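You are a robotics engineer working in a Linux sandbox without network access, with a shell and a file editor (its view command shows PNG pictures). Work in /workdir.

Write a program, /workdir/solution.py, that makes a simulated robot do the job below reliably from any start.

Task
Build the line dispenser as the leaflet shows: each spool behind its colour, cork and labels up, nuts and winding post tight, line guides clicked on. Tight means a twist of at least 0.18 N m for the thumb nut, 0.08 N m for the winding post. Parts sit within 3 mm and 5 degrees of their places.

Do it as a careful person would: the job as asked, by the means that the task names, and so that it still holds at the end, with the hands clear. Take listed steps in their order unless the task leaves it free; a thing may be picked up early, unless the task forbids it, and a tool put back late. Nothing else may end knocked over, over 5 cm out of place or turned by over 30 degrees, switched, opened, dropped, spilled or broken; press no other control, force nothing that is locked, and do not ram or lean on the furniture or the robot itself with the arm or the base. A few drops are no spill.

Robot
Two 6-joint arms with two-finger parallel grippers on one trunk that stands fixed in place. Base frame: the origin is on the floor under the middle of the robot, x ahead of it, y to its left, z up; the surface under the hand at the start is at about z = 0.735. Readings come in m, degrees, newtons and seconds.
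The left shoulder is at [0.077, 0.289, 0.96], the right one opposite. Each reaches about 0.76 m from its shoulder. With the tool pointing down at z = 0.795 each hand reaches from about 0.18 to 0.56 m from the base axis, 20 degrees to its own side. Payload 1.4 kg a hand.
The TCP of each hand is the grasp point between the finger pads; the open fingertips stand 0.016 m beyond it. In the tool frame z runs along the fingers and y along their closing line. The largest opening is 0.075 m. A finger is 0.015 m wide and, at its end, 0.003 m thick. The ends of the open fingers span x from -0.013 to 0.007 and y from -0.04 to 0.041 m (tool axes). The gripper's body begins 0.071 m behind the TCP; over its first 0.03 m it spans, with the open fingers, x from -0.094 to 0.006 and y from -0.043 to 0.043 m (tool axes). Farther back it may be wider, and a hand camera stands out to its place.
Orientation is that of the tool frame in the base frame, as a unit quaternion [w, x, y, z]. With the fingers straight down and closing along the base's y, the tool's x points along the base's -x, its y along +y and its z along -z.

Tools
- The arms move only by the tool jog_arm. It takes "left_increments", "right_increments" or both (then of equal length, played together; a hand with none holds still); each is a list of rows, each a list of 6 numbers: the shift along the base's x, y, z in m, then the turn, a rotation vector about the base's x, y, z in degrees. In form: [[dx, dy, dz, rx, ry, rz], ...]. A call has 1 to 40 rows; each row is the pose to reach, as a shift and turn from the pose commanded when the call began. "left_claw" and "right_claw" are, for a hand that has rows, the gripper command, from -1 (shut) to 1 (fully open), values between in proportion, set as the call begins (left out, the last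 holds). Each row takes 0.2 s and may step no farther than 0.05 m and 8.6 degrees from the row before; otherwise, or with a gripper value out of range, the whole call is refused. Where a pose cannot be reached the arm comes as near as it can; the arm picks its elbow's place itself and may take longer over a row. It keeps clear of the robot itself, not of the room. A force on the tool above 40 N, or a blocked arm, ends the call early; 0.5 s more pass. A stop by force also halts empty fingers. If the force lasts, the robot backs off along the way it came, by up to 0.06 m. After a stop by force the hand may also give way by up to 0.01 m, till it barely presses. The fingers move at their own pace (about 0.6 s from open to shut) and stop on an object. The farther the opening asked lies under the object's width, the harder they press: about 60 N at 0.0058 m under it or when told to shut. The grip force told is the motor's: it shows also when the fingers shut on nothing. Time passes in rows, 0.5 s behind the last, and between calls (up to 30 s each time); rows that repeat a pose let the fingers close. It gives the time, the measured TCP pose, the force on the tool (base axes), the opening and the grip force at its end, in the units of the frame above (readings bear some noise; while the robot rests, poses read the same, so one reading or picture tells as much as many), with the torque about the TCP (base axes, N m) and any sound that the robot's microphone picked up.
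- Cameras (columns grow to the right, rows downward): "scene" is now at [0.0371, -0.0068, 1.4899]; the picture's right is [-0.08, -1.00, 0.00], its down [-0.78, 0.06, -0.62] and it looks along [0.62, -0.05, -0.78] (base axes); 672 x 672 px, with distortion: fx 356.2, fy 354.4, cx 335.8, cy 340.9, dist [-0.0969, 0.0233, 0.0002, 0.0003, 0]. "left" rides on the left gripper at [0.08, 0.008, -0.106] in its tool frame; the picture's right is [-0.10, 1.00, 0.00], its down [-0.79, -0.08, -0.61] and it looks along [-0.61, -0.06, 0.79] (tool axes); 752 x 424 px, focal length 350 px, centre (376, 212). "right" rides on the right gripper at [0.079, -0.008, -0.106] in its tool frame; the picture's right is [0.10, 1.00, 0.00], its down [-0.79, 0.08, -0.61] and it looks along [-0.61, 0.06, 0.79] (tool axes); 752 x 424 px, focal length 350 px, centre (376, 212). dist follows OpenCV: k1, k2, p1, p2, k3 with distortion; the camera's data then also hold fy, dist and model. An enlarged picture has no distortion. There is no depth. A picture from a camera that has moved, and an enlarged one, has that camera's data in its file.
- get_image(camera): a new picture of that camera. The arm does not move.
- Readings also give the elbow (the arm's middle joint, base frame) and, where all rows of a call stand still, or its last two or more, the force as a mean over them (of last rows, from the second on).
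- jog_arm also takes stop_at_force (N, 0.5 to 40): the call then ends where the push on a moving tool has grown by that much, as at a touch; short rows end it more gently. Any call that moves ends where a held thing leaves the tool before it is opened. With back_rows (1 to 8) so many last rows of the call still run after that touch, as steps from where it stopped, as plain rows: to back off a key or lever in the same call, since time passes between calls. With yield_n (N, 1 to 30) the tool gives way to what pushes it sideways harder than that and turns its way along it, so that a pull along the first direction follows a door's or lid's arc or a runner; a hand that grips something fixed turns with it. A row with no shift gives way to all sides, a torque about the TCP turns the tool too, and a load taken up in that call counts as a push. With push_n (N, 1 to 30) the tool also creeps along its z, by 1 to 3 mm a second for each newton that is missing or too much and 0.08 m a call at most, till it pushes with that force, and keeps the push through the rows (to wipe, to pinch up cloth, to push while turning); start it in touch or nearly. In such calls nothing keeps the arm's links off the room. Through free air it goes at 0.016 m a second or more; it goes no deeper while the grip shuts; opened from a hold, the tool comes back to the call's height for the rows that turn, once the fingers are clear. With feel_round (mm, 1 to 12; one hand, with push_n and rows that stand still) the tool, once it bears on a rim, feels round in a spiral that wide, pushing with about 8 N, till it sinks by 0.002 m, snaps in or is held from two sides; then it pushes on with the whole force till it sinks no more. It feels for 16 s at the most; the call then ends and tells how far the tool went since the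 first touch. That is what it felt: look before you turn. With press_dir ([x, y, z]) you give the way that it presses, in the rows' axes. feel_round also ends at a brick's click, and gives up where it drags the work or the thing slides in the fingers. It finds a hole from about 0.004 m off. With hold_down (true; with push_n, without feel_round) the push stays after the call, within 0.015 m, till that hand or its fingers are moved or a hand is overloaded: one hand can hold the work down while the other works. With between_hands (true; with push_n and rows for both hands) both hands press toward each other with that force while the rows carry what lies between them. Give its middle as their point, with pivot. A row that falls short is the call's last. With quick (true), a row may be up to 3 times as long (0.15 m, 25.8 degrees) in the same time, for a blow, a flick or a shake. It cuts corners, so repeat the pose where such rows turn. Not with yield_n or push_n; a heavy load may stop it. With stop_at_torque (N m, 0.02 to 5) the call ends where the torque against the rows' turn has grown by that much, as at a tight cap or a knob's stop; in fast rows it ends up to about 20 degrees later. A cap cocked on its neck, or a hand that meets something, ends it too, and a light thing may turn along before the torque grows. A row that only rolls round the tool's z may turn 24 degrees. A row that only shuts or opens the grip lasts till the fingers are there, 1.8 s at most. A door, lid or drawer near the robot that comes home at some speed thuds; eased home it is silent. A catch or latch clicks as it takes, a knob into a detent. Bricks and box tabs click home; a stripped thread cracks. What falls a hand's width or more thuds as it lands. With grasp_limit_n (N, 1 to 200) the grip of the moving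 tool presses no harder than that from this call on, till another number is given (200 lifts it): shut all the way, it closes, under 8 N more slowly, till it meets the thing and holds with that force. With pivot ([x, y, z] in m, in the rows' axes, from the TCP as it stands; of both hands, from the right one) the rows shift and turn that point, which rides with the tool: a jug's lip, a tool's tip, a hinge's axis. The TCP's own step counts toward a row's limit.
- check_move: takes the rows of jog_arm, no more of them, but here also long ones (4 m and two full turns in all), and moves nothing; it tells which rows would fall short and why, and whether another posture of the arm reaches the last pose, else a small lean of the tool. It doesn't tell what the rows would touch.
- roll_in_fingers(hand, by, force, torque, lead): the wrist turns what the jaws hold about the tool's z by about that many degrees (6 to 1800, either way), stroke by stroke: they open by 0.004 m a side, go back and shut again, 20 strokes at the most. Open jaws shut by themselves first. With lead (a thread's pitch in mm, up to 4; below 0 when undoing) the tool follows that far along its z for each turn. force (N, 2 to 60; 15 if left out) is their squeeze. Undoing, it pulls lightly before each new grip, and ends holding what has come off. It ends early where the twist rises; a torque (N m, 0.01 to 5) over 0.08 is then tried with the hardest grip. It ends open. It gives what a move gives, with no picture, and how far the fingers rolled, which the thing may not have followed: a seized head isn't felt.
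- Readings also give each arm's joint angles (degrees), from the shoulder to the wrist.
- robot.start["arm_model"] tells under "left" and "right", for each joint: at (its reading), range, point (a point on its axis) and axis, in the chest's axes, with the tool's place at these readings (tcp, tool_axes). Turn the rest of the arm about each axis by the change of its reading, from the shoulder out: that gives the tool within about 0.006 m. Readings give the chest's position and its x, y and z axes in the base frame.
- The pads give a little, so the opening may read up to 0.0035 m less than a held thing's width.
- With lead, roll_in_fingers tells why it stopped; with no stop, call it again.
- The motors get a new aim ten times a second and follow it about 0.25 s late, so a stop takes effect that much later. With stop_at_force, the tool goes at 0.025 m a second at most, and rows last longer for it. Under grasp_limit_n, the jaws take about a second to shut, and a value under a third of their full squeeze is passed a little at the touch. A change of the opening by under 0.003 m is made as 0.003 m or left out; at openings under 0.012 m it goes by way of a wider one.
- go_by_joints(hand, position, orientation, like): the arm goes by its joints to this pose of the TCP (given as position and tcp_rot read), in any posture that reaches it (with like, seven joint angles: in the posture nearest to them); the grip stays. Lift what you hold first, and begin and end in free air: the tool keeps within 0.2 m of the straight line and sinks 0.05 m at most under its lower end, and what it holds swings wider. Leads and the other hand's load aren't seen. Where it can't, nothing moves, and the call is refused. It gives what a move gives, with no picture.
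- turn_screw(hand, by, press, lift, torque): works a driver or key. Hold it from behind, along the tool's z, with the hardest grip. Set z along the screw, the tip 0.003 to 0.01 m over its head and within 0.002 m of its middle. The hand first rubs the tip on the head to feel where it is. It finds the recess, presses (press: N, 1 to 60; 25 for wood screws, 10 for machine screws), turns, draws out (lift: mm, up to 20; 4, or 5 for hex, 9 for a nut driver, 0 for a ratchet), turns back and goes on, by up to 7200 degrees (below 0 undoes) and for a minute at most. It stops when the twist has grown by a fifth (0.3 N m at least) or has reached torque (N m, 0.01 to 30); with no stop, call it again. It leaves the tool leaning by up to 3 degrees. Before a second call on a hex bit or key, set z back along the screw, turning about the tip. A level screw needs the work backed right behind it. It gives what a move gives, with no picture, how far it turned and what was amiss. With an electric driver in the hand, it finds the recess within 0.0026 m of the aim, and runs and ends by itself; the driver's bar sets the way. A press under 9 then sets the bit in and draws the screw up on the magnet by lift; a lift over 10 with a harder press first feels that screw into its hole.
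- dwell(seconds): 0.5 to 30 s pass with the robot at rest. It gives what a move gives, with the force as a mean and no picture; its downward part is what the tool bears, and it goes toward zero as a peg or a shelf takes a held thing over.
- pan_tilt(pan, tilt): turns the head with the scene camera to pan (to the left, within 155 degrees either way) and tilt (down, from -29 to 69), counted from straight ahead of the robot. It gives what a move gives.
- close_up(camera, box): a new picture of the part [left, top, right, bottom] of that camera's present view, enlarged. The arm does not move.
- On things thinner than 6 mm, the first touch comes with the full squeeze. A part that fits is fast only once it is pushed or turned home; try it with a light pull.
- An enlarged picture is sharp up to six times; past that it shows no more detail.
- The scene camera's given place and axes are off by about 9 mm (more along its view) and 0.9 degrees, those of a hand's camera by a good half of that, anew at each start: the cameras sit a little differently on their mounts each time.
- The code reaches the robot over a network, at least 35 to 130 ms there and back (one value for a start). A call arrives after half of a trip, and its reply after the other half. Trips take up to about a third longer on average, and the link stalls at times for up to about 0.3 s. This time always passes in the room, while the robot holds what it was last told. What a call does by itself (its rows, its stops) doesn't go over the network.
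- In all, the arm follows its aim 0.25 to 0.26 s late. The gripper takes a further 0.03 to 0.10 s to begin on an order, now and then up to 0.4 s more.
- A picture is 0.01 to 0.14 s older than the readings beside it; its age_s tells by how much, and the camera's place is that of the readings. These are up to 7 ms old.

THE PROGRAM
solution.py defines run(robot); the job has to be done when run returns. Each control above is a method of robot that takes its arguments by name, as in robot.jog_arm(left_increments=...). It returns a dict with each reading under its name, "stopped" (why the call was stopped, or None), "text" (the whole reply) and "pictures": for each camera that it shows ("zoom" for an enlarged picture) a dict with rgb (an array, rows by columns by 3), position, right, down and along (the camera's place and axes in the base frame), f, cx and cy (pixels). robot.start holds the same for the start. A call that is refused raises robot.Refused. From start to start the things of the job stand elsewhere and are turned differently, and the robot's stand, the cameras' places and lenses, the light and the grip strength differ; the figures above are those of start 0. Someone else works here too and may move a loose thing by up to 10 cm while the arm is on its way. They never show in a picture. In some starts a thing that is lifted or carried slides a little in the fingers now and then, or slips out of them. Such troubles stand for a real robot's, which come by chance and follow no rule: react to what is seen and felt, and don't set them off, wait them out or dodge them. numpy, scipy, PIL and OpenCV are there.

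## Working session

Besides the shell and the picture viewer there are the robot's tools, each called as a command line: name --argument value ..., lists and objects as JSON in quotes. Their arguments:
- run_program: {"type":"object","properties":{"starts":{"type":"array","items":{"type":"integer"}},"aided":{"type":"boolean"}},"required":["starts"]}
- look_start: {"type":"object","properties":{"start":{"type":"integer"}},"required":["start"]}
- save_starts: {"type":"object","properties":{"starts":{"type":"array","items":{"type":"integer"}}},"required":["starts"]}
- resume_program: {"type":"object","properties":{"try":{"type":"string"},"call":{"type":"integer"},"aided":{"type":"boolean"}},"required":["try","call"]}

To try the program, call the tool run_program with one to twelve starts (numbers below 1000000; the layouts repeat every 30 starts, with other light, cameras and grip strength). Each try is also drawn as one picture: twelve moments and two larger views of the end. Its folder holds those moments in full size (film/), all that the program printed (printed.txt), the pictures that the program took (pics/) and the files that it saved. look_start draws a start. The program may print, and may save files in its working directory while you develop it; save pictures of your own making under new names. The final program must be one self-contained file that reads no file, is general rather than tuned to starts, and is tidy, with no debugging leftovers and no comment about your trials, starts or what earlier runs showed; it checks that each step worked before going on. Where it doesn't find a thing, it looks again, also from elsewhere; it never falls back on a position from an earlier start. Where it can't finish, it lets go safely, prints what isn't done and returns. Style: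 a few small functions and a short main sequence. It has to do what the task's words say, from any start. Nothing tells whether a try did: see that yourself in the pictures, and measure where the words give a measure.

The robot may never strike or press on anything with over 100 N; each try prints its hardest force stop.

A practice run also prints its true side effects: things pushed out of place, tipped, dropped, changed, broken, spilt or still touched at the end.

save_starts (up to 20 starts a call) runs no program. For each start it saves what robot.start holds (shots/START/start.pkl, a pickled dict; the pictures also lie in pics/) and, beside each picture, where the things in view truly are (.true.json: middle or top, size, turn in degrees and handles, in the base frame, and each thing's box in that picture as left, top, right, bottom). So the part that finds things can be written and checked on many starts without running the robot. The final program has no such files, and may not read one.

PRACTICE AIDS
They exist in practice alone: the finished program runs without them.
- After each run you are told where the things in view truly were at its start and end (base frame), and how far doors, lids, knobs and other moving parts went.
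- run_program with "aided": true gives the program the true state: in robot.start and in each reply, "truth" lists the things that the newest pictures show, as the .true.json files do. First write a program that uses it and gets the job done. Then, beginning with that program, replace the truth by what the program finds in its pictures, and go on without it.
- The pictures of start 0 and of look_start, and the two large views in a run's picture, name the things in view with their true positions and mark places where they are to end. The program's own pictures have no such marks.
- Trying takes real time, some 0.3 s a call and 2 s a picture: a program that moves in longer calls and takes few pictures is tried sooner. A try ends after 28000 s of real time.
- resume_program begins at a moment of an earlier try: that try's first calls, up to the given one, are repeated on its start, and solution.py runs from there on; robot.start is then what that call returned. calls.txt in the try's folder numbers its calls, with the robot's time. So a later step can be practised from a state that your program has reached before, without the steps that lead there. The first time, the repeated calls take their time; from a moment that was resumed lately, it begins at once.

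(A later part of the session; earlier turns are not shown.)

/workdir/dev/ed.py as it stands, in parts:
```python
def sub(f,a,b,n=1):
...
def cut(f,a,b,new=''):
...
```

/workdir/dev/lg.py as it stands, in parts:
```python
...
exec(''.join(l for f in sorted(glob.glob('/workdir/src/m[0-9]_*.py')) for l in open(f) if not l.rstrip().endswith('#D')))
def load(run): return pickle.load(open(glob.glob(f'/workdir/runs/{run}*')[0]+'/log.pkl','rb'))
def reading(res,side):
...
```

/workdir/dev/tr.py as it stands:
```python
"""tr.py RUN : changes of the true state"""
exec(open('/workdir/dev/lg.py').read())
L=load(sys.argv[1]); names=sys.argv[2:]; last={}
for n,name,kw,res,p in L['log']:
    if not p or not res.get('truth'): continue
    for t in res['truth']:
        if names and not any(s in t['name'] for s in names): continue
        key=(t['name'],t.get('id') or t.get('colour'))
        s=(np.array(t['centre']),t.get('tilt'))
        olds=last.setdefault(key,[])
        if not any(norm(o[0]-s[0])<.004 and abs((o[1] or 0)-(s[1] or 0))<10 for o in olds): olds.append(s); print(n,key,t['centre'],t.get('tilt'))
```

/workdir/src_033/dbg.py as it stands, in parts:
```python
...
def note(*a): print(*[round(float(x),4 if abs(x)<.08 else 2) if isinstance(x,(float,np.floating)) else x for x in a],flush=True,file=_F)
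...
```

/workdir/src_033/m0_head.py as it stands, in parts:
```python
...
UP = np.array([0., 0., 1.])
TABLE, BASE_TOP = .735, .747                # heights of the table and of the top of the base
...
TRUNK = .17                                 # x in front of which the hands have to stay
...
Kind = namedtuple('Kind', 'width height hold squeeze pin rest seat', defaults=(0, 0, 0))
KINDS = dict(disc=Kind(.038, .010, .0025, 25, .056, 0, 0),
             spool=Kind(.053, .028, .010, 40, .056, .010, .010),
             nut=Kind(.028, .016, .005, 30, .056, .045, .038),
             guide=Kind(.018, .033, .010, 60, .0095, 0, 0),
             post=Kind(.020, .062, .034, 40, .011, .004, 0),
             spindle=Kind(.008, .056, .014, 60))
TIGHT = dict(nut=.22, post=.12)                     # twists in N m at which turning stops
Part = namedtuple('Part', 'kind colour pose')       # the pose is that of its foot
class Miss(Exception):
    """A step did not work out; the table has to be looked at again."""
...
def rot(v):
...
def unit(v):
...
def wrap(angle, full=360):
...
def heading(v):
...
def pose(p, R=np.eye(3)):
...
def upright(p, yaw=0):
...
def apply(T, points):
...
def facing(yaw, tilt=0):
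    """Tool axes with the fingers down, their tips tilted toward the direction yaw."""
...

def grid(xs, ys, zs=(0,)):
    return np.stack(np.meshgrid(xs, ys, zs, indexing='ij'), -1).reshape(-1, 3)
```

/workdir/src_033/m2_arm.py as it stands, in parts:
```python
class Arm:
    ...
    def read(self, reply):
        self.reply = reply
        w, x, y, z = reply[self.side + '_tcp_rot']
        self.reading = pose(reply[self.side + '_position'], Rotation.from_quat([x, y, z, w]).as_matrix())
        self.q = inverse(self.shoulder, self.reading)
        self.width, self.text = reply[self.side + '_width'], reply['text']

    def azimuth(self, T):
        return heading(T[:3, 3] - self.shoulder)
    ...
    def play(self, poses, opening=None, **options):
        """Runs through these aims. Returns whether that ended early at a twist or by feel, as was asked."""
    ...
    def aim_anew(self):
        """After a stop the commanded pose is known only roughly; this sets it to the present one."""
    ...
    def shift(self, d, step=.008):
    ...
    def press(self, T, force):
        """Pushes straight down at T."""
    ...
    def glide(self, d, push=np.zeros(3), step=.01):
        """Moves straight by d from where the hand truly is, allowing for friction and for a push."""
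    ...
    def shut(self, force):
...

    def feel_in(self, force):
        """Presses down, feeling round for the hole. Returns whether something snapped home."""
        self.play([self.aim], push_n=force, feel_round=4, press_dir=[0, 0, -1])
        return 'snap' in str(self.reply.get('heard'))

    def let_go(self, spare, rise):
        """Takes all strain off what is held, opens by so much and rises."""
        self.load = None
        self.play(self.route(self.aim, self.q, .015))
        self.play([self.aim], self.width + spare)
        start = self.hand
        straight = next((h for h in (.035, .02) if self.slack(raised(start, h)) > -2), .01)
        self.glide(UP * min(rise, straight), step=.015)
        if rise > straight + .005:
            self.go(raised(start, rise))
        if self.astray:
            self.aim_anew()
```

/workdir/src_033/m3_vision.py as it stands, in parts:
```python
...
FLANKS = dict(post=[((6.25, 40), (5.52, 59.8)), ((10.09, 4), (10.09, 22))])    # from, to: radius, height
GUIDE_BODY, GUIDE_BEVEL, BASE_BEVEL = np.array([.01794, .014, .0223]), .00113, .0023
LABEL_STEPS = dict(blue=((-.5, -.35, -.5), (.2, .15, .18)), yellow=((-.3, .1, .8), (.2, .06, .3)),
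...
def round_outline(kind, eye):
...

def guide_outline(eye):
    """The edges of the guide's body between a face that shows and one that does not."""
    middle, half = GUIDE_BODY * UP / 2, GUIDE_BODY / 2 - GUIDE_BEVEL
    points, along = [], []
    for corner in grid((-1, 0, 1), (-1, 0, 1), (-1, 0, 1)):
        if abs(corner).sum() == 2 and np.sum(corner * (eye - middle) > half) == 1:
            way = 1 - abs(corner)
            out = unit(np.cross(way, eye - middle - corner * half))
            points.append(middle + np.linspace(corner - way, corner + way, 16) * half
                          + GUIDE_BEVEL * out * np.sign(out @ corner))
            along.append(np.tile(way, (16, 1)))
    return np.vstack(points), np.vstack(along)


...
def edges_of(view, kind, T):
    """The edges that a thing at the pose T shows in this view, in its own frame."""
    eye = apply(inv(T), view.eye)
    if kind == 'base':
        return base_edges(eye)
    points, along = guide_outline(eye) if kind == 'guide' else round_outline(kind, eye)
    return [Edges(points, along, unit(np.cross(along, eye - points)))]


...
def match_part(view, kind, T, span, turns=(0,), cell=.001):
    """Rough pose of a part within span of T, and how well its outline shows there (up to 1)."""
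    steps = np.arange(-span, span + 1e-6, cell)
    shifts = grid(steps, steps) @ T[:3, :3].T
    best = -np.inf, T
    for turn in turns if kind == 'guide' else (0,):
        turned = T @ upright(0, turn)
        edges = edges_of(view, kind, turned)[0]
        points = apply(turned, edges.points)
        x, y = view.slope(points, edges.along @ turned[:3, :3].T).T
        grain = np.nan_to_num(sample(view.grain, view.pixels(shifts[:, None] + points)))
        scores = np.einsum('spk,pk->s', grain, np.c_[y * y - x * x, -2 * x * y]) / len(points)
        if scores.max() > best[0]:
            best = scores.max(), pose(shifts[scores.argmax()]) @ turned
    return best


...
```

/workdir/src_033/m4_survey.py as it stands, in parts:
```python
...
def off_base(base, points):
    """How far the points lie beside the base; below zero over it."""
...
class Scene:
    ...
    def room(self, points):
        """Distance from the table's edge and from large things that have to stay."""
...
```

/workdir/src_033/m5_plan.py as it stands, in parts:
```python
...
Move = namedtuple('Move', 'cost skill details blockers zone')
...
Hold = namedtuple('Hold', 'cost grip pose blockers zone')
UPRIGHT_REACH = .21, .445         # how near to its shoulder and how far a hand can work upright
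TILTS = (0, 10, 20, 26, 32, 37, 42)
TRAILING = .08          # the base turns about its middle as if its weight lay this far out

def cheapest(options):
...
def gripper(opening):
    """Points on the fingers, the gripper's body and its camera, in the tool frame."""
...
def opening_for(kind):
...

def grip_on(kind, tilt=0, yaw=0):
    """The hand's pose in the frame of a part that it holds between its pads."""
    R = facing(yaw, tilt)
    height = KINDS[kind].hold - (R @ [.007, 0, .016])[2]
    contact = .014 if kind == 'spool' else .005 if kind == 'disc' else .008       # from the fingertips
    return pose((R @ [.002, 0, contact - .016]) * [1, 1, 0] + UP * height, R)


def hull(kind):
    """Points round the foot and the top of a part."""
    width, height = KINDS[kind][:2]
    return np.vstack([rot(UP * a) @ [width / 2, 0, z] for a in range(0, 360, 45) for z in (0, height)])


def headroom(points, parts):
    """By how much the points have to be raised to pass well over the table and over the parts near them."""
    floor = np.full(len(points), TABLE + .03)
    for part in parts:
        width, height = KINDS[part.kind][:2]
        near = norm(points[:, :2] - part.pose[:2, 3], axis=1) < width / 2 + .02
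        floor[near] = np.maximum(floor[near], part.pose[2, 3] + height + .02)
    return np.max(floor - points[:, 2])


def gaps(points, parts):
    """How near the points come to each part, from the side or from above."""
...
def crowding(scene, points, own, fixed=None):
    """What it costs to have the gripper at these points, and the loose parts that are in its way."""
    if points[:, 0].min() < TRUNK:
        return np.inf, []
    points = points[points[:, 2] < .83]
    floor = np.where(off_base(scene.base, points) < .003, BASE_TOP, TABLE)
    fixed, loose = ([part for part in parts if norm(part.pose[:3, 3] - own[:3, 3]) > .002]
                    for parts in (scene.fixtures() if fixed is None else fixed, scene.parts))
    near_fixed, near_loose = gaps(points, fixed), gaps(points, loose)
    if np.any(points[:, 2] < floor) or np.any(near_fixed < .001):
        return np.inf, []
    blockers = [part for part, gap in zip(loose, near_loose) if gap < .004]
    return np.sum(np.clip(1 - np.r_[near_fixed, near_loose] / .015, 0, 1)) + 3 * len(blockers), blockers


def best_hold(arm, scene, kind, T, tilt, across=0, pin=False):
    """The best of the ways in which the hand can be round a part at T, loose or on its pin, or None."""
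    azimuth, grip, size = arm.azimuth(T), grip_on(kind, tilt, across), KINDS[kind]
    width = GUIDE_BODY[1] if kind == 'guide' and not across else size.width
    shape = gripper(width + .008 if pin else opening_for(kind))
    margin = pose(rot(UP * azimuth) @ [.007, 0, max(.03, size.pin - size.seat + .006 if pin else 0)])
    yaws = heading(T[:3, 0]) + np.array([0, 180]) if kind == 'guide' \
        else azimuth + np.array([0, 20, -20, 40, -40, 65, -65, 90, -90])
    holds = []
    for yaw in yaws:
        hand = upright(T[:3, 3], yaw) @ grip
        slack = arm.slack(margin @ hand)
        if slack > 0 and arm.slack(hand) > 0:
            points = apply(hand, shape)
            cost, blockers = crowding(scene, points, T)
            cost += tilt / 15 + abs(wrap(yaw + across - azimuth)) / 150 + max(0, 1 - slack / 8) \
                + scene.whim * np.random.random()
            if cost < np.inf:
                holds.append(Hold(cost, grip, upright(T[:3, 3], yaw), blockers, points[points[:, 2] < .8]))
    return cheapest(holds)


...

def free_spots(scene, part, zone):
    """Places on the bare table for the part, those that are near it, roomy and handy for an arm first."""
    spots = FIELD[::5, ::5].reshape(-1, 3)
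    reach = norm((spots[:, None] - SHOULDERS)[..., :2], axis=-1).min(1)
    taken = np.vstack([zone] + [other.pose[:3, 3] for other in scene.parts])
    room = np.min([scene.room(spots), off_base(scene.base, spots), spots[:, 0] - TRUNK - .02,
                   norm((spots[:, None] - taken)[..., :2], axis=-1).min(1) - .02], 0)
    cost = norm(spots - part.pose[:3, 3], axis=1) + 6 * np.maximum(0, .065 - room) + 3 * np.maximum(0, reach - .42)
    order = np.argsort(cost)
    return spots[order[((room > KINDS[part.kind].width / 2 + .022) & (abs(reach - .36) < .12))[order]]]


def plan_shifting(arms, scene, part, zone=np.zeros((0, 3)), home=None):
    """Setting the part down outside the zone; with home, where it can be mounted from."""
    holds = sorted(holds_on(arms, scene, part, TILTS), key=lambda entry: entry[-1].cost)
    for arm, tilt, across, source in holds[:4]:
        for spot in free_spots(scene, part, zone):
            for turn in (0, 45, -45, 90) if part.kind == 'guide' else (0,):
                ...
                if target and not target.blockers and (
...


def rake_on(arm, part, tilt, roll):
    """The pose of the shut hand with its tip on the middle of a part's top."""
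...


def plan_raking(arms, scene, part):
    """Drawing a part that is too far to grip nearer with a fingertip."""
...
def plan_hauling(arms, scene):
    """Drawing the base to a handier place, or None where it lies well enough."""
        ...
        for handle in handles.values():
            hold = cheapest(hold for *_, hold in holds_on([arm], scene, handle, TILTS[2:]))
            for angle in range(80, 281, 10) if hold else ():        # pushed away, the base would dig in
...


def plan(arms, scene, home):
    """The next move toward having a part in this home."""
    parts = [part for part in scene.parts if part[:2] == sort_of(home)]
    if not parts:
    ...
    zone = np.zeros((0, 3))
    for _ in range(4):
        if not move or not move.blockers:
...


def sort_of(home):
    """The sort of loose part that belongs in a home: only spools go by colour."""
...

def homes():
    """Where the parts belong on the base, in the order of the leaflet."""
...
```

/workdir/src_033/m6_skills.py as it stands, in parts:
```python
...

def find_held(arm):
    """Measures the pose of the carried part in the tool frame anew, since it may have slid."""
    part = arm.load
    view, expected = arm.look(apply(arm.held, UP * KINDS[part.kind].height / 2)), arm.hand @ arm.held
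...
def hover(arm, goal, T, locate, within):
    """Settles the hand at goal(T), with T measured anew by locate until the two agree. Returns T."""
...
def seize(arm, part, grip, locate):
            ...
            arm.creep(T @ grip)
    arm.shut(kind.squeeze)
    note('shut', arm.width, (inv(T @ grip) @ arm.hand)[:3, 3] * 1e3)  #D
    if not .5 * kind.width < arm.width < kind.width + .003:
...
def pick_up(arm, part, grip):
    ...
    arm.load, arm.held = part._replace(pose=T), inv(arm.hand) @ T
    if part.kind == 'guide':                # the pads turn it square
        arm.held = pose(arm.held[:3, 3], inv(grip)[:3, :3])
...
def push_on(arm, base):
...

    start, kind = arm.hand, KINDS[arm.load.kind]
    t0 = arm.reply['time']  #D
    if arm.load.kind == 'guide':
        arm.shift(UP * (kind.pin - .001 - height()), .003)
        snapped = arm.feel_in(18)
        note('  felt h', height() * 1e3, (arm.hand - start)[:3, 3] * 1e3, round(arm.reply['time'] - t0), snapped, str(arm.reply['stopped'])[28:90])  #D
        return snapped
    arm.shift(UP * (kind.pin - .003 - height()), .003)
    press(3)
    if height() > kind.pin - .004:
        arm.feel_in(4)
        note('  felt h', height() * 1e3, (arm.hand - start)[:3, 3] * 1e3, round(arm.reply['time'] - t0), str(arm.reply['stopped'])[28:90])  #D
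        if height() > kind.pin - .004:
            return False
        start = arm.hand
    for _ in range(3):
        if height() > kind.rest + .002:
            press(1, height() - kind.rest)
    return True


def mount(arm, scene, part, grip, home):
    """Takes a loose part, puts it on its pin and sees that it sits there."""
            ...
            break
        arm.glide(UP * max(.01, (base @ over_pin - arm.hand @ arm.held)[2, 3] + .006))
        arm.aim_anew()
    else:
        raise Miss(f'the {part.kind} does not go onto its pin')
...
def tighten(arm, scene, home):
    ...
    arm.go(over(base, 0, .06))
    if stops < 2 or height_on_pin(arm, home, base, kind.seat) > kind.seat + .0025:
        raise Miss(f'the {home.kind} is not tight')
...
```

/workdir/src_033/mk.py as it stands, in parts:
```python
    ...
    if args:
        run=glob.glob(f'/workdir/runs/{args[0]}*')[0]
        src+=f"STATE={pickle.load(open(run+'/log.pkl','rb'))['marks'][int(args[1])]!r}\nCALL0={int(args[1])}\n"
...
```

View /workdir/pics/b.png

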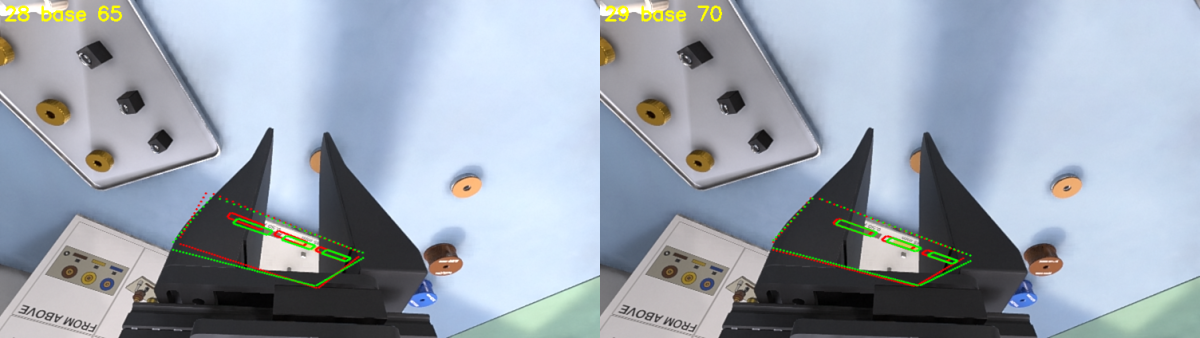

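View /workdir/pics/a.png

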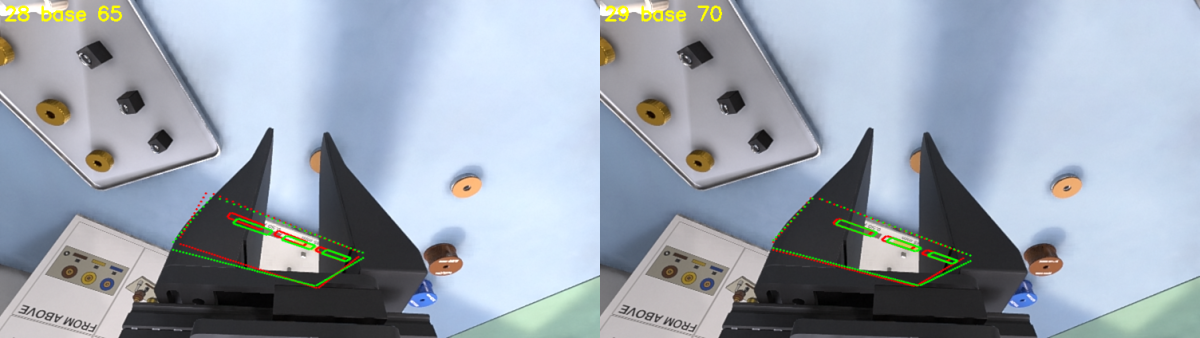

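```bash
cd /workdir; sed -i "s#glob.glob(f'/workdir/runs/{run}\*')\[0\]#sorted(glob.glob(f'/workdir/runs/{run}*'))[0]#" dev/kv.py dev/lg.py; sed -i "s#glob.glob(f'/workdir/runs/{args\[0\]}\*')\[0\]#sorted(glob.glob(f'/workdir/runs/{args[0]}*'))[0]#" src/mk.py; python dev/kv.py 033_start2 1490-1497 1520-1527 kind=post w=600; cp pics/a.png pics/b.png;  python dev/kv.py 033_start2 1017-1060 1110-1160 kind=guide w=300 cols=5; grep -hE "felt|lined" runs/033_*/notes.txt | grep -B1 felt | grep -v '^--' | paste - - | cut -c7-170 | head -40
```

```text
2
12
T-est [-0.15  0.98 -0.51] tilt 1 yaw -12.0	  felt h 56.12 [-2.  -0.5 -7.4] 20 
T-est [-0.01  3.08 -2.55] tilt 0 yaw -87.0	  felt h 45.82 [  1.88  -0.72 -15.82] 20 
T-est [-0.11  0.15 -0.61] tilt 1 yaw 0.0	  felt h 0.59 [  1.31   0.11 -15.5 ] 7 True ): it sank and bears again, or is held from two sides; the com
T-est [ 0.69  0.59 -0.66] tilt 0 yaw 0.0	  felt h 0.99 [  0.98  -0.52 -13.2 ] 19 False 
T-est [-0.66  1.23 -0.2 ] tilt 0 yaw 0.0	  felt h 0.29 [  1.11  -1.19 -14.4 ] 12 True ): it sank and bears again, or is held from two sides; the com
T-est [ 0.21  0.85 -1.75] tilt 1 yaw 0.0	  felt h 1.71 [  0.01   0.32 -12.5 ] 9 True ): it sank and bears again, or is held from two sides; the com
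T-est [ 0.21  0.64 -0.43] tilt 1 yaw -83.0	  felt h 56.91 [-1.4 -0.3 -4.5] 20 
T-est [ 0.15  0.59 -0.36] tilt 1 yaw 1.0	  felt h 0.47 [  0.3   -0.1  -15.39] 6 True ): it sank and bears again, or is held from two sides; the com
T-est [ 0.01  0.16 -0.4 ] tilt 1 yaw 1.0	  felt h 0.34 [  2.42  -2.09 -15.6 ] 19 False 
T-est [-0.46  0.94 -0.87] tilt 1 yaw 0.0	  felt h -0.0151 [ -0.2   -0.7  -16.39] 7 True ): it sank and bears again, or is held from two sides; the com
T-est [0.01 2.   1.1 ] tilt 0 yaw 0.0	  felt h -0.65 [  1.42  -0.5  -11.1 ] 19 False 
T-est [0.7  2.87 0.97] tilt 1 yaw 1.0	  felt h -0.74 [  2.12  -1.2  -16.4 ] 20 False 
T-est [0.47 1.47 0.19] tilt 1 yaw 0.0	  felt h 0.25 [ -0.38   0.6  -15.1 ] 19 False 
T-est [0.16 2.96 0.98] tilt 1 yaw 0.0	  felt h 6.97 [-0.49  0.3  -8.6 ] 19 False 
T-est [-0.8   1.91 -0.24] tilt 1 yaw 0.0	  felt h 1.02 [  0.12  -0.3  -13.8 ] 19 False 
T-est [1.05 2.73 1.6 ] tilt 1 yaw 1.0	  felt h -1.3 [  1.81   0.5  -16.3 ] 14 True : it sank and bears again, or is held from two sides; the comm
T-est [-0.98 -0.42  0.89] tilt 1 yaw -25.0	  felt h 55.04 [-1.39  0.4  -4.09] 19 
T-est [1.13 1.01 1.56] tilt 2 yaw -62.0	  felt h 40.25 [ -9.13   5.84 -24.62] 15 : it sank and bears again, or is held from two sides; the comm
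T-est [0.64 0.94 0.79] tilt 1 yaw 0.0	  felt h -0.99 [  0.2    0.8  -15.71] 6 True ): it sank and bears again, or is held from two sides; the com
T-est [1.15 0.99 1.82] tilt 1 yaw 0.0	  felt h 4.34 [  2.02  -0.9  -12.39] 19 False 
T-est [0.76 0.97 1.64] tilt 1 yaw 0.0	  felt h -1.55 [  0.59   0.5  -17.4 ] 11 True ): it sank and bears again, or is held from two sides; the com
T-est [ 2.73 -0.49  4.22] tilt 1 yaw -1.0	  felt h -4.15 [ -0.22   0.8  -19.4 ] 11 True ): it sank and bears again, or is held from two sides; the com
T-est [-0.15 -0.06  0.25] tilt 1 yaw -64.0	  felt h 55.74 [-1.21 -0.69 -5.  ] 19 
T-est [ 0.96  0.12 -0.47] tilt 1 yaw 1.0	  felt h 0.0623 [  0.3   -1.1  -17.91] 20 False 
T-est [ 0.8   0.8  -1.29] tilt 0 yaw 0.0	  felt h 1.47 [  0.69   0.31 -13.3 ] 7 True ): it sank and bears again, or is held from two sides; the com
T-est [0.5  0.4  0.04] tilt 1 yaw 0.0	  felt h -0.0635 [  1.19  -0.59 -16.5 ] 10 True ): it sank and bears again, or is held from two sides; the com
T-est [ 0.82 -0.33  0.1 ] tilt 0 yaw 0.0	  felt h -0.49 [  1.4   -2.21 -15.9 ] 14 True ): it sank and bears again, or is held from two sides; the com
```

View /workdir/pics/b.png

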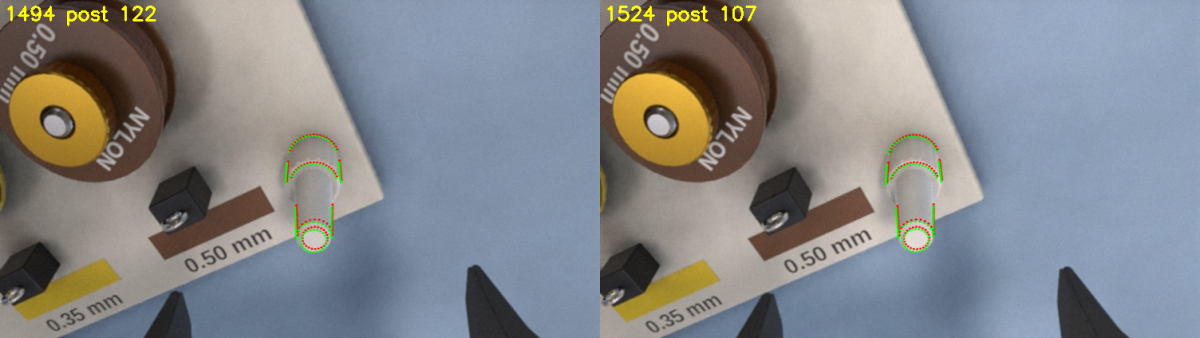

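View /workdir/pics/a.png

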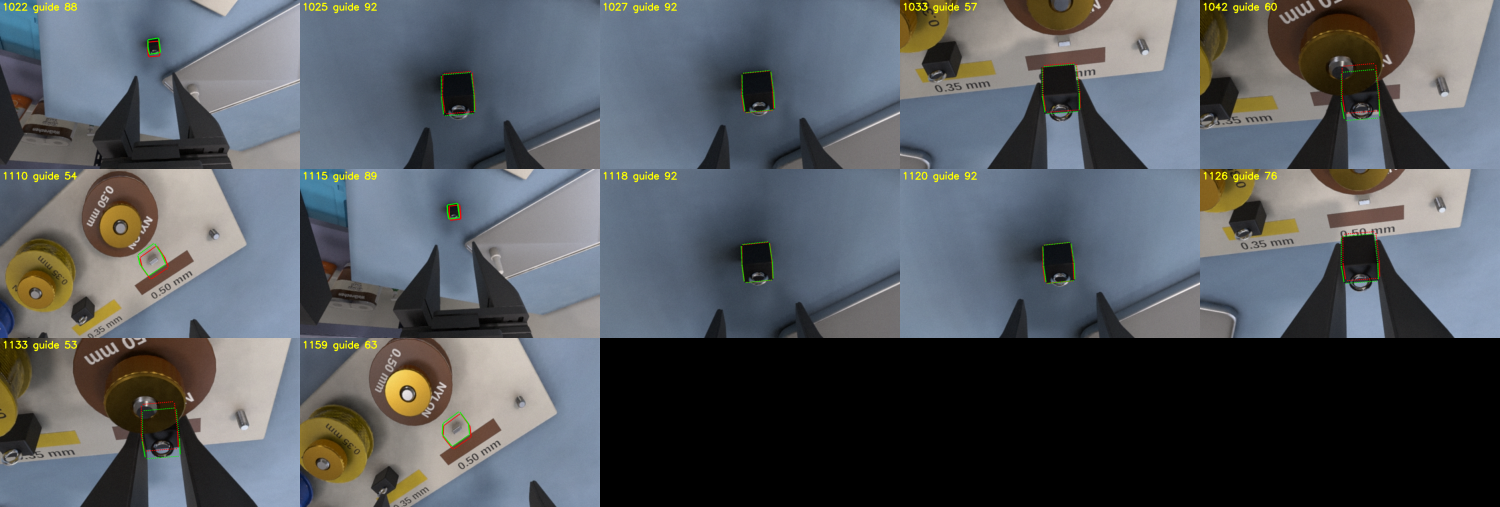

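```bash
cd /workdir; sed -n '/mark 999/,/mark 1078/p' runs/033_start29/notes.txt | grep -vE '^base|stroke|SCENE|creep' | cut -c1-150 | head -36; sed -n '/mark 190/,/mark 215/p' runs/033_start29/notes.txt | cut -c1-150 | tail -14; python dev/tr.py 033_start29 nut | tail -8; python - <<'E'
exec(open('/workdir/dev/lg.py').read())
from collections import Counter
c=Counter()
for d in glob.glob('/workdir/runs/033_*'):
    L=pickle.load(open(d+'/log.pkl','rb'))
    for n,name,kw,res,p in L['log']:
        if res.get('heard'): c[str(res['heard'])[:60]]+=1
print(c)
print([t for t in [r for r in L['log'] if r[4]][-1][3]['truth'] if 'nut' in t['name']][0])
E
```

```text
---- mark 999
MOVE mount left nut  [395. -94.] -50 tilt 15 nut brown [68. 28.] 43
nut score 0.88 like 0.85 90 [-0.62  0.39  1.11] moved [ 4.74 -5.56  0.93] [-0.44 -0.22 -0.12]
nut score 0.73 like 0.69 96 [-0.52  0.4   1.11] moved [-0.14  2.7   1.61] [-0.38 -0.28  0.01]
  off [-0.39 -3.77  2.11] [-0.43 -0.18 -0.15]
nut score 0.76 like 0.72 92 [-0.52  0.4   1.12] moved [-0.18  0.25  0.12] [-0.33 -0.22  0.01]
  off [-0.32 -0.1   1.29] [-0.05  0.17  0.15]
shut 0.027 [-1.49 -0.27 -0.83]
  !! 1016 stopped in row 7 (left hand): the held thing left the tool; the commanded pose is now the measured one
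MISS it has slipped out of the fingers
---- mark 1021
MOVE inspect left nut brown [68. 28.] 0
nut score 0.15 like -0.44 56 [-0.51  0.4   0.27] moved [ 1.42 -0.38 -3.29] [-0.25 -0.07  0.01]
nut score 0.14 like -0.57 53 [-0.37  0.34  0.21] moved [-1.3   0.35 -1.17] [0.26 0.31 0.  ]
nut score 0.19 like -0.36 53 [-0.63  0.41  0.3 ] moved [-0.51 -0.57 -0.19] [ 0.38  0.51 -0.01]
nut score 0.14 like -0.41 52 [-0.52  0.4   0.3 ] moved [-1.41  0.37  3.55] [-0.53  0.43  0.01]
---- mark 1038
MOVE mount left nut  [416.  34.] -77 tilt 0 nut brown [68. 28.] 43
nut score 0.88 like 0.64 92 [-1.26  0.41  1.19] moved [ 3.84 -3.03 -5.13] [ 0.66 -0.38 -0.  ]
nut score 0.75 like 0.51 65 [-1.31  0.43  1.14] moved [-0.63 -0.67  1.57] [ 0.08 -0.09 -0.  ]
  off [ 0.34  0.45 -2.47] [-0.15  0.14  0.  ]
shut 0.0268 [-1.37 -0.08 -0.23]
nut score 0.53 like 0.52 67 [-0.4   0.33  0.98] moved [ 0.76 -0.97  0.56] [-2.78  2.05  0.04]
held [-1.51 -0.74 20.65] w 0.0267 T [0.435, 0.209, 0.831] tilt 180
  off [ 1.09 -1.28 -0.79] [ 0.24 -0.16  0.1 ]
  off [ 0.66 -0.32  0.54] [-0.06 -0.16  0.05]
lined T-est [-0.31  1.03  4.45] tilt 176 yaw 76.0
  press 3 h 44.12 xy [-1.81 -0.1 ]
nut score 0.37 like 0.35 53 [-0.4   0.34  0.99] moved [ 0.44 -1.29 -5.17] [-0.13 -0.77  0.  ]
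sits [ 1.33 -0.34  1.83] T-est [-1.55  0.97 -1.83] tilt 180 yaw 75.0
MISS the nut does not sit in its place
---- mark 1067
MOVE inspect left nut brown [68. 28.] 0
nut score 0.54 like 0.53 53 [-0.66  0.37  1.03] moved [-1.32  0.26 -9.53] [-0.49 -0.6   0.  ]
sits [-0.94 -0.96 -2.53] T-est [0.71 1.59 2.53] tilt 180 yaw 75.0
---- mark 1075
  creep [-0.31 -1.    0.75]
  creep [-0.31 -1.    0.75]
shut 0.0076 [-0.58 -0.03 -0.63]
  haul 0.0 [0. 0. 0.] [ 0.11  1.32  0.94 -1.09 -0.35  0.52] 0.0076
  haul 1.99 [-1.2  1.6  0.1] [ 1.62  0.82  1.37  0.29 -0.72  0.5 ] 0.0078
  haul 4.14 [-2.2  3.6  0.2] [ 2.92  0.76  0.64  2.99 -1.8   0.26] 0.0078
  haul 5.57 [-2.9  4.9  0.3] [ 4.12  0.44  0.48  5.29 -3.56 -0.28] 0.0079
  haul 7.0 [-3.6  6.2  0.3] [ 5.26 -0.02  0.61  7.41 -5.5  -0.84] 0.0079
  haul 8.59 [-5.3  6.8  0.1] [ 6.35 -0.5   0.87  9.14 -7.57 -1.06] 0.0079
  haul 10.09 [-6.2  8.   0.3] [ 7.45 -1.01  1.21 10.81 -9.47 -0.63] 0.0081
  haul 14.44 [-9.8 10.6  0.6] [  8.3   -1.03   0.68  12.76 -11.31   0.28] 0.0084
  !! 210 stopped in row 1 (right hand): the arm was blocked; the commanded pose is now the measured one
MISS stopped in row 1 (right hand): the arm was blocked; the commanded pose is now the measured one
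---- mark 215
856 ('thumb nut', None) [0.38, 0.28, 0.834] 1
859 ('thumb nut', None) [0.387, 0.276, 0.817] 1
867 ('thumb nut', None) [0.387, 0.277, 0.8] 0
934 ('thumb nut', None) [0.387, 0.277, 0.795] 0
1023 ('thumb nut', None) [0.417, 0.03, 0.743] 180
1051 ('thumb nut', None) [0.435, 0.21, 0.831] 180
1054 ('thumb nut', None) [0.435, 0.211, 0.821] 176
1063 ('thumb nut', None) [0.434, 0.212, 0.793] 180
Counter({'snap': 12})
{'name': 'thumb nut', 'centre': [0.345, 0.097, 0.793], 'size': [0.027, 0.027, 0.016], 'yaw': 138.0, 'tilt': 0, 'foot_top_z': [0.785, 0.801]}
```

```bash
cd /workdir; python dev/kv.py 033_start29 1038-1064 kind=nut w=400 cols=3
```

```text
5
```

View /workdir/pics/a.png

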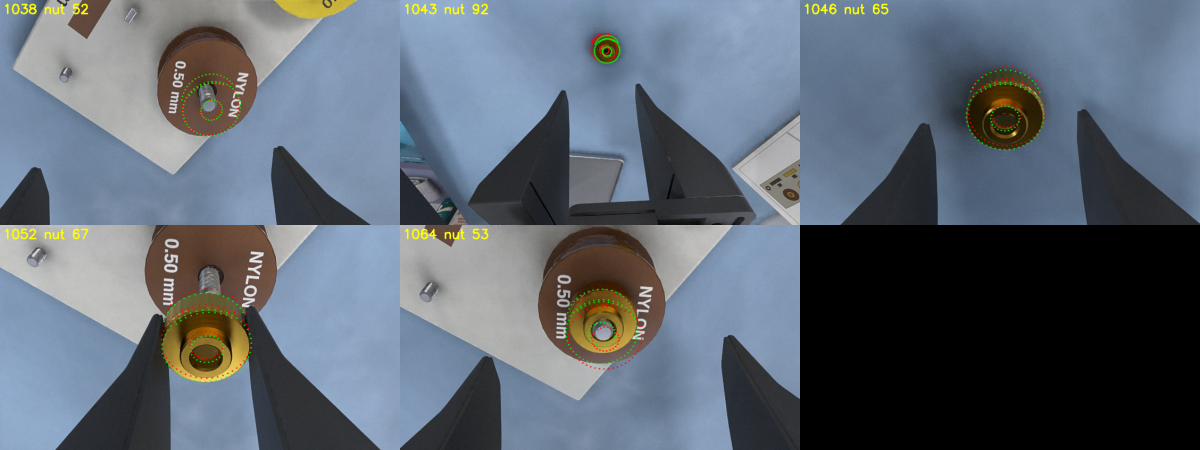

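```bash
cd /workdir/src; python - <<'E'
exec(open('/workdir/dev/ed.py').read())
# ---- head
f='m0_head.py'
sub(f,"""TIGHT = dict(""","""# Ways to lie fallen: the kind of part, how far it is tipped over and turned about its own axis,
# the point of that axis where it is gripped, as counted from its foot, and the height of this point.
Fall = namedtuple('Fall', 'kind tip twist middle level')
FALLS = {'overturned disc': Fall('disc', 180, 0, .005, .005), 'disc on its rim': Fall('disc', 90, 0, .005, .019),
         'overturned spool': Fall('spool', 180, 0, .014, .014), 'spool on its rim': Fall('spool', 90, 0, .022, .0266),
         'overturned nut': Fall('nut', 180, 0, .008, .008), 'nut on its rim': Fall('nut', 90, 0, .0107, .014),
         'guide on its back': Fall('guide', 90, 90, .014, .007), 'guide on its side': Fall('guide', 90, 0, .014, .009),
         'lying post': Fall('post', 90, 0, .034, .01)}
KINDS.update({name: Kind(KINDS[fall.kind].width, 2 * fall.level, max(.0025, fall.level - .008), KINDS[fall.kind].squeeze)
              for name, fall in FALLS.items()})
ROUND = {'disc', 'spool', 'nut', 'post', 'spindle', 'overturned disc', 'overturned spool', 'overturned nut'}
TIGHT = dict(""")
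sub(f,"def grid(xs, ys",'''def lie(kind):
    """The pose of a fallen part's foot, in a frame on the table whose x points toward its top."""
    fall = FALLS[kind]
    return pose(UP * fall.level, rot([0, fall.tip, 0])) @ upright(-UP * fall.middle, fall.twist)


def sort_of(part):
    """What a part or a home is, whichever way it lies; only spools go by colour."""
    kind = FALLS[part.kind].kind if part.kind in FALLS else part.kind
    return kind, part.colour if kind == 'spool' else ''


def grid(xs, ys''')
# ---- vision
f='m3_vision.py'
sub(f,"GUIDE_BODY, GUIDE_BEVEL","""# Whole profiles in mm, for parts that have fallen: radius and height, from the foot to the top.
PROFILES = dict(disc=[(5.3, 0), (19, 0), (19, 10), (5.3, 10)],
                spool=[(5.3, 0), (26.6, 0), (26.6, 1.9), (21, 1.9), (21, 26.1), (26.6, 26.1), (26.6, 28), (5.3, 28)],
                nut=[(5.2, 0), (7.5, 0), (7.5, 5.4), (14, 5.4), (14, 16), (5.2, 16)],
                post=[(10, 0), (10, 23), (6.8, 26), (5.5, 61)])
GUIDE_BODY, GUIDE_BEVEL""")
sub(f,"def guide_outline(eye):",'''def profile_outline(kind, eye):
    """The rims and flanks of a round part that it does not hide itself, from whichever side it is seen."""
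    profile, points, along = np.array(PROFILES[kind]), [], []
    for radius, height in profile:
        a = np.linspace(-np.pi, np.pi, int(radius * 2.5), endpoint=False)
        out = np.c_[np.cos(a), np.sin(a), 0 * a]
        points.append(out * radius + height * UP)
        along.append(np.cross(UP, out))
    for foot, top in zip(profile, profile[1:]):
        count = int((top[1] - foot[1]) / 1.5)
        for a in np.radians(heading(eye)) + np.array([-1, 1]) * np.arccos(min(1, foot[0] / 1e3 / norm(eye[:2]))):
            points.append(np.linspace(foot, top, count) @ [[np.cos(a), np.sin(a), 0], UP])
            along.append(np.tile(UP, (count, 1)))
    points, along = np.vstack(points), np.vstack(along)
    rays = points[:, None] + unit(eye * 1e3 - points)[:, None] * np.geomspace(1, 60, 40)[:, None]
    hidden = np.any(norm(rays[..., :2], axis=-1) < np.interp(rays[..., 2], *profile.T[::-1], 0, 0) - .2, 1)
    return points[~hidden] / 1e3, along[~hidden]


def guide_outline(eye):''')
sub(f,"""    points, along = guide_outline(eye) if kind == 'guide' else round_outline(kind, eye)
""","""    if kind in FALLS:
        kind, foot = FALLS[kind].kind, lie(kind)
        seen_from = apply(inv(foot), eye)
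        points, along = guide_outline(seen_from) if kind == 'guide' else profile_outline(kind, seen_from)
        points, along = apply(foot, points), along @ foot[:3, :3].T
    else:
        points, along = guide_outline(eye) if kind == 'guide' else round_outline(kind, eye)
""")
sub(f,"for turn in turns if kind == 'guide' else (0,):","for turn in (0,) if kind in ROUND else turns:")
# ---- planning
f='m5_plan.py'
cut(f,"def sort_of(home):","def homes():")
sub(f,"TILTS = (0, 10, 20, 26, 32, 37, 42)","TILTS = (0, 10, -10, -20, 20, 26, 32, 37, 42)")
sub(f,"handle, TILTS[2:]))","handle, TILTS[4:]))")
cut(f,"def grip_on(kind","def headroom",'''def grip_on(kind, tilt=0, yaw=0):
    """The hand's pose in the frame of a part that it holds between its pads."""
    R = facing(yaw, tilt)
    height = KINDS[kind].hold - min(FINGER_END @ R[2])
    contact = .014 if 'spool' in kind else .005 if 'disc' in kind else .008       # from the fingertips
    return pose((R @ [.002, 0, contact - .016]) * [1, 1, 0] + UP * height, R)


def hull(kind):
    """Points round the foot and the top of a part."""
    if kind in FALLS:
        return apply(lie(kind), hull(FALLS[kind].kind))
    width, height = KINDS[kind][:2]
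    return np.vstack([rot(UP * a) @ [width / 2, 0, z] for a in range(0, 360, 45) for z in (0, height)])


def tipping(kind, tilt, angle):
    """A grip for raising a part's end toward x by this angle, and the part's pose when it has been."""
    grip, tipped = grip_on(kind, tilt, 180 * (tilt > 0)), pose(0, rot([0, -angle, 0]))
    tipped[2, 3] = -apply(tipped, hull(kind))[:, 2].min()
    lack = max(0, .003 - apply(tipped @ grip, FINGER_END)[:, 2].min())
    return pose(lack * tipped[2, :3] * [1, 1, 0]) @ grip, tipped


''')
sub(f,"TRAILING =","FINGER_END = np.array([[.007, 0, .016], [-.013, 0, .016]])\nTRAILING =")
sub(f,"""    floor = np.where(off_base(scene.base, points) < .003, BASE_TOP, TABLE)
""","""    floor = np.where(off_base(scene.base, points) < .003, BASE_TOP, TABLE)
    floor[(scene.room(points) < .005) & (norm(points - own[:3, 3], axis=1) > .07)] = TABLE + .025
""")
cut(f,"def best_hold(arm","def free_spots",'''def best_hold(arm, scene, kind, T, grip, pin=False, free=False):
    """The best of the ways in which the hand can be round a part at T, loose or on its pin, or None.

    With free, the part may be turned any way.
    """
    azimuth, size, across = arm.azimuth(T), KINDS[kind], heading(-grip[:3, 0])
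    width = GUIDE_BODY[1] if kind == 'guide' and abs(across) < 45 else size.width
    shape = gripper(width + .008 if pin else opening_for(kind))
    margin = pose(rot(UP * azimuth) @ [.007, 0, max(.03, size.pin - size.seat + .006 if pin else 0)])
    yaws = azimuth - across + np.array([0, 20, -20, 40, -40, 65, -65, 90, -90]) if free or kind in ROUND \\
        else heading(T[:3, 0]) + np.array([0, 180] if kind == 'guide' else [0])
    holds = []
    for yaw in yaws:
        hand = upright(T[:3, 3], yaw) @ grip
        slack = arm.slack(margin @ hand)
        if slack > 0 and arm.slack(hand) > 0:
            points = apply(hand, shape)
            cost, blockers = crowding(scene, points, T)
            cost += 4 * np.arccos(min(1, -grip[2, 2])) + abs(wrap(yaw + across - azimuth)) / 150 \\
                + max(0, 1 - slack / 8) + scene.whim * np.random.random()
            if cost < np.inf:
                holds.append(Hold(cost, grip, upright(T[:3, 3], yaw), blockers, points[points[:, 2] < .8]))
    return cheapest(holds)


def holds_on(arms, scene, part, tilts):
    """Every arm and manner of grip that can take the part, with the best hold of that manner."""
    for arm in arms:
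        for tilt in tilts:
            for across in (0,) if part.kind in ROUND else (0, 90) if part.kind == 'guide' else (0, 180):
                hold = best_hold(arm, scene, part.kind, part.pose, grip_on(part.kind, tilt, across))
                if hold:
                    yield arm, hold


def plan_mounting(arms, scene, part, home):
    """Taking the part straight to its home, which is given in the frame of the base."""
    moves = []
    for arm, source in holds_on(arms, scene, part, (0, 5, 10, 15)):
        target = best_hold(arm, scene, part.kind, scene.base @ home.pose, source.grip, pin=True)
        if target:
            moves.append(Move(source.cost + target.cost, mount,
                              (arm, part._replace(pose=source.pose), source.grip,
                               home._replace(pose=inv(scene.base) @ target.pose)),
                              source.blockers + target.blockers, np.vstack([source.zone, target.zone])))
    return cheapest(moves)


''')
sub(f,"+ 3 * np.maximum(0, reach - .42)\n","\\\n        + 3 * np.maximum(0, reach - .42) + 4 * np.maximum(0, TRUNK + .12 - spots[:, 0])\n")
cut(f,"def plan_shifting(arms","def rake_on",'''def plan_shifting(arms, scene, part, zone=NOWHERE, then=None):
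    """Setting the part down outside the zone; with then, where that finds a move for it."""
    for arm, source in sorted(holds_on(arms, scene, part, TILTS), key=lambda entry: entry[1].cost)[:4]:
        for spot in free_spots(scene, part, zone):
            for turn in (0,) if part.kind in ROUND else (0, 45, -45, 90, -90, 180):
                T = upright(spot, arm.azimuth(pose(spot)) + turn)
                target = best_hold(arm, scene, part.kind, T, source.grip)
                if target and not target.blockers and (not then or then(part._replace(pose=target.pose))):
                    return Move(source.cost + 3, shift_part, (arm, part._replace(pose=source.pose), source.grip,
                                                              target.pose), source.blockers, source.zone)
    return None


def plan_righting(arms, scene, part):
    """Turning a fallen part by about a quarter toward standing upright."""
    moves = []
    for arm in arms:
        for tilt, angle in ((42, 80), (-38, 80), (37, 76), (-34, 76)):
            grip, tipped = tipping(part.kind, tilt, angle)
            source = best_hold(arm, scene, part.kind, part.pose, grip)
            for spot in free_spots(scene, part, NOWHERE) if source else ():
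                target = best_hold(arm, scene, part.kind, pose(spot), tipped @ grip, free=True)
                if target and not target.blockers:
                    cost = source.cost + target.cost + (80 - angle) / 2 + 5 * norm(spot - part.pose[:3, 3])
                    moves.append(Move(cost, shift_part, (arm, part._replace(pose=source.pose), grip,
                                                         target.pose @ tipped), source.blockers, source.zone))
                    break
    return cheapest(moves)


''')
sub(f,"TRAILING =","NOWHERE = np.zeros((0, 3))\nTRAILING =")
sub(f,"hold = cheapest(hold for *_, hold in","hold = cheapest(hold for _, hold in")
cut(f,"    parts = [part for part in scene.parts if part[:2] == sort_of(home)]","    for _ in range(4):",'''    def direct(part):
        return plan_righting(arms, scene, part) if part.kind in FALLS else plan_mounting(arms, scene, part, home)

    parts = [part for part in scene.parts if sort_of(part) == sort_of(home)]
    if not parts:
        raise Miss('it is not to be seen')
    move = plan_hauling(arms, scene) or cheapest(map(direct, parts)) \\
        or cheapest(plan_shifting(arms, scene, part, then=direct) for part in parts) \\
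        or cheapest(plan_raking(arms, scene, part) for part in parts)
    zone = NOWHERE
''')
# ---- skills
f='m6_skills.py'
cut(f,"    start, kind = arm.hand, KINDS[arm.load.kind]","def mount(arm",'''    start, kind = arm.hand, KINDS[arm.load.kind]
    t0 = arm.reply['time']  #D
    arm.shift(UP * (kind.pin - .003 - height()), .003)
    press(3)
    if height() > kind.pin - .004 and not arm.snapped:
        arm.feel_in(18 if arm.load.kind == 'guide' else 4)
        note('  felt h', height() * 1e3, (arm.hand - start)[:3, 3] * 1e3, round(arm.reply['time'] - t0), arm.snapped)  #D
        if height() > kind.pin - .004 and not arm.snapped:
            return False
        start = arm.hand
    if arm.load.kind == 'guide':
        for force in (8, 12, 16, 20, 24):
            if not arm.snapped:
                press(force)
        return arm.snapped
    for _ in range(3):
        if height() > kind.rest + .002:
            press(1, height() - kind.rest)
    return True


''')
sub(f,"""    for _ in range(3):
        find_held(arm)
        base = hover(""","""    find_held(arm)
    for _ in range(3):
        base = hover(""")
sub(f,"""        arm.glide(UP * max(.01, (base @ over_pin - arm.hand @ arm.held)[2, 3] + .006))
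        arm.aim_anew()
""","""        arm.glide(UP * max(.01, (base @ over_pin - arm.hand @ arm.held)[2, 3] + .01))
        arm.aim_anew()
        with suppress(Miss):
            find_held(arm)
""")
sub(f,"> kind.seat + .0025:","> kind.seat + .0045:")
sub(f,"""    if part.kind == 'guide':                # the pads turn it square""","""    if part.kind not in ROUND:              # the pads turn it square""")
sub(f,"""    arm.shut(kind.squeeze)
    note('shut'""","""    arm.shut(kind.squeeze)
    note('shut'""")
f='m2_arm.py'
cut(f,"    def feel_in(self, force):","    def let_go",'''    def feel_in(self, force):
        """Presses down, feeling round for the hole."""
        self.play([self.aim], push_n=force, feel_round=4, press_dir=[0, 0, -1])

''')
sub(f,"        self.width, self.text = reply[self.side + '_width'], reply['text']\n","        self.width, self.text = reply[self.side + '_width'], reply['text']\n        self.snapped = 'snap' in str(reply.get('heard'))\n")
E
grep -n "note(part.kind" m6_skills.py | cut -c1-80; cat ../dev/pl.py | head -70; cat ../dev/pla.sh; grep -n "mark" ../runs/033_start9/notes.txt | head -12 | tr '\n' ' '
```

```text
70:    note(part.kind, 'score', score, 'like', likeness(view, *sort_of(part), T,
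# offline planner simulation on the true layouts
import sys,time,json,glob,pickle
exec(''.join(open(f'/workdir/src/{m}.py').read() for m in('m0_head','m1_kin','m2_arm','m3_vision','m4_survey','m5_plan')))
np.set_printoptions(precision=2,suppress=True,linewidth=170)
mount,shift_part,rake,haul='mount','shift','rake','haul'
NAME={'brake disc':'disc','suture spool':'spool','thumb nut':'nut','line guide':'guide','winding post':'post'}
def layout(s):
    T={}
    for f in glob.glob(f'/workdir/shots/{s}/pics/*.true.json'):
        for t in json.load(open(f))['things']: T[(t['name'],tuple(t['centre']))]=t
    for r in glob.glob('/workdir/runs/025_*'):
        if int(r.split('start')[1])%30==s:
            T={(t['name'],tuple(t['centre'])):t for n,kw,x,*_ in pickle.load(open(r+'/log.pkl','rb')) for t in x.get('truth') or []}
            T={(k[0],i):t for i,(k,t) in enumerate(T.items())}
    T=list(T.values()); S=Scene.__new__(Scene); S.mounted=[]; S.whim=0; S.parts=[]; cols=list(SLOTS); free=np.zeros(FIELD.shape[:2],bool); tray=None
    for t in T:
        if t['name']=='dispenser base': S.base=upright([*t['centre'][:2],BASE_TOP],t['yaw'])
        elif t['name']=='fittings tray': tray=upright([*t['centre'][:2],0],t['yaw']); size=t['size']
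        elif not any(norm(p.pose[:2,3]-t['centre'][:2])<.01 for p in S.parts): k=NAME[t['name']]; S.parts.append(Part(k,cols.pop() if k=='spool' else '',upright([*t['centre'][:2],TABLE],t['yaw'])))
    if tray is None:
        P=np.array([p.pose[:3,3] for p in S.parts if p.kind in('nut','guide','post')]); N=[p for p in S.parts if p.kind=='nut']
        tray=upright(P.mean(0),heading(N[0].pose[:3,3]-N[1].pose[:3,3])); size=(.25,.19)
    free=(FIELD[...,0]>.19)&(FIELD[...,0]<.82)&(FIELD[...,1]>tray[1,3]-.25)&(FIELD[...,1]<tray[1,3]+.95)&(np.max(abs(apply(inv(tray),FIELD)[...,:2])-np.array(size[:2])/2,-1)>0)
    S.clearing=cv2.distanceTransform(np.uint8(free),cv2.DIST_L2,5)*CELL
    return S
class Rb: start=pickle.load(open('/workdir/shots/0/start.pkl','rb'))
arms=[Arm(Rb,s,h) for s,h in zip(('left','right'),SHOULDERS)]
import os
for a in arms: a.lean=np.array([0,float(os.environ.get("LEAN",0)),0])
def sim(s,rng=None):
    S=layout(s); out=[]; tm=0
    for home in homes():
        if not any(p[:2]==sort_of(home) for p in S.parts): S.mounted.append(home); out.append('?'); continue
        for k in range(14):
            t0=time.time()
            try: m=plan(arms,S,home)
            except Miss as e: out.append(f'MISS {home.kind} {e}'); pickle.dump((S.__dict__|dict(parts=[tuple(p) for p in S.parts],mounted=[tuple(p) for p in S.mounted])),open(f'/tmp/miss{s}.pkl','wb')); break
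            tm=max(tm,time.time()-t0); a=m.details[0]; p=m.details[1]; rest=[q for q in S.parts if norm(q.pose[:2,3]-p.pose[:2,3])>.002]
            tilt=lambda g:round(np.degrees(np.arccos(-g[2,2])))
            if m.skill=='mount': S.parts=rest; S.mounted.append(home); out.append(f'{a.side[0]}{p.kind[0].upper()}{tilt(m.details[2])}'); break
            if m.skill=='shift': S.parts=rest+[p._replace(pose=m.details[3])]; out.append(f'{a.side[0]}>{p.kind[0]}{tilt(m.details[2])}')
            if m.skill=='rake': S.parts=rest+[p._replace(pose=pose(m.details[4])@p.pose)]; out.append(f'rake{p.kind[0]}{m.details[2]}')
            if m.skill=='haul':
                d=m.details[3]; at=apply(inv(S.base),p.pose[:3,3]); n=int(round(norm(d)/.02))
                for i in range(n): S.base=drawn(S.base,at,d/n)
                c=apply(S.base,at); S.base=pose(c+np.r_[np.random.randn(2)*.008,0])@upright(0,np.random.randn()*norm(d)*100)@pose(-c)@S.base
                out.append(f'[{a.side[0]}haul{tilt(m.details[2])} {norm(d)*100:.0f}cm→{S.base[0,3]*100:.0f},{S.base[1,3]*100:.0f},{heading(S.base[:3,0]):.0f}]')
        else: out.append('LOOP')
    b,h=awkwardness(S.base); print(s,' '.join(out),f'| {b.max()*1e3:.0f} n={len(out)} t={tm:.1f}',flush=True)
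if __name__=='__main__':
    for s in map(int,sys.argv[1:]): sim(s)
(LEAN=$1 python pl.py $(seq 0 14) > /tmp/p1.txt &  LEAN=$1 python pl.py $(seq 15 29) > /tmp/p2.txt; wait); cat /tmp/p1.txt /tmp/p2.txt | grep "MISS\|LOOP" | sed -E 's/ [lr][DSNGP](0|5)\b//g' | cut -c1-330; cat /tmp/p1.txt /tmp/p2.txt | sed -E 's/ .*\|//' | tr '\n' ';'
1:---- mark 1 7:---- mark 15 13:---- mark 29 38:---- mark 59 56:---- mark 79 78:---- mark 107 90:---- mark 128 116:---- mark 158 130:---- mark 181 152:---- mark 207 176:---- mark 235 206:---- mark 269 
```

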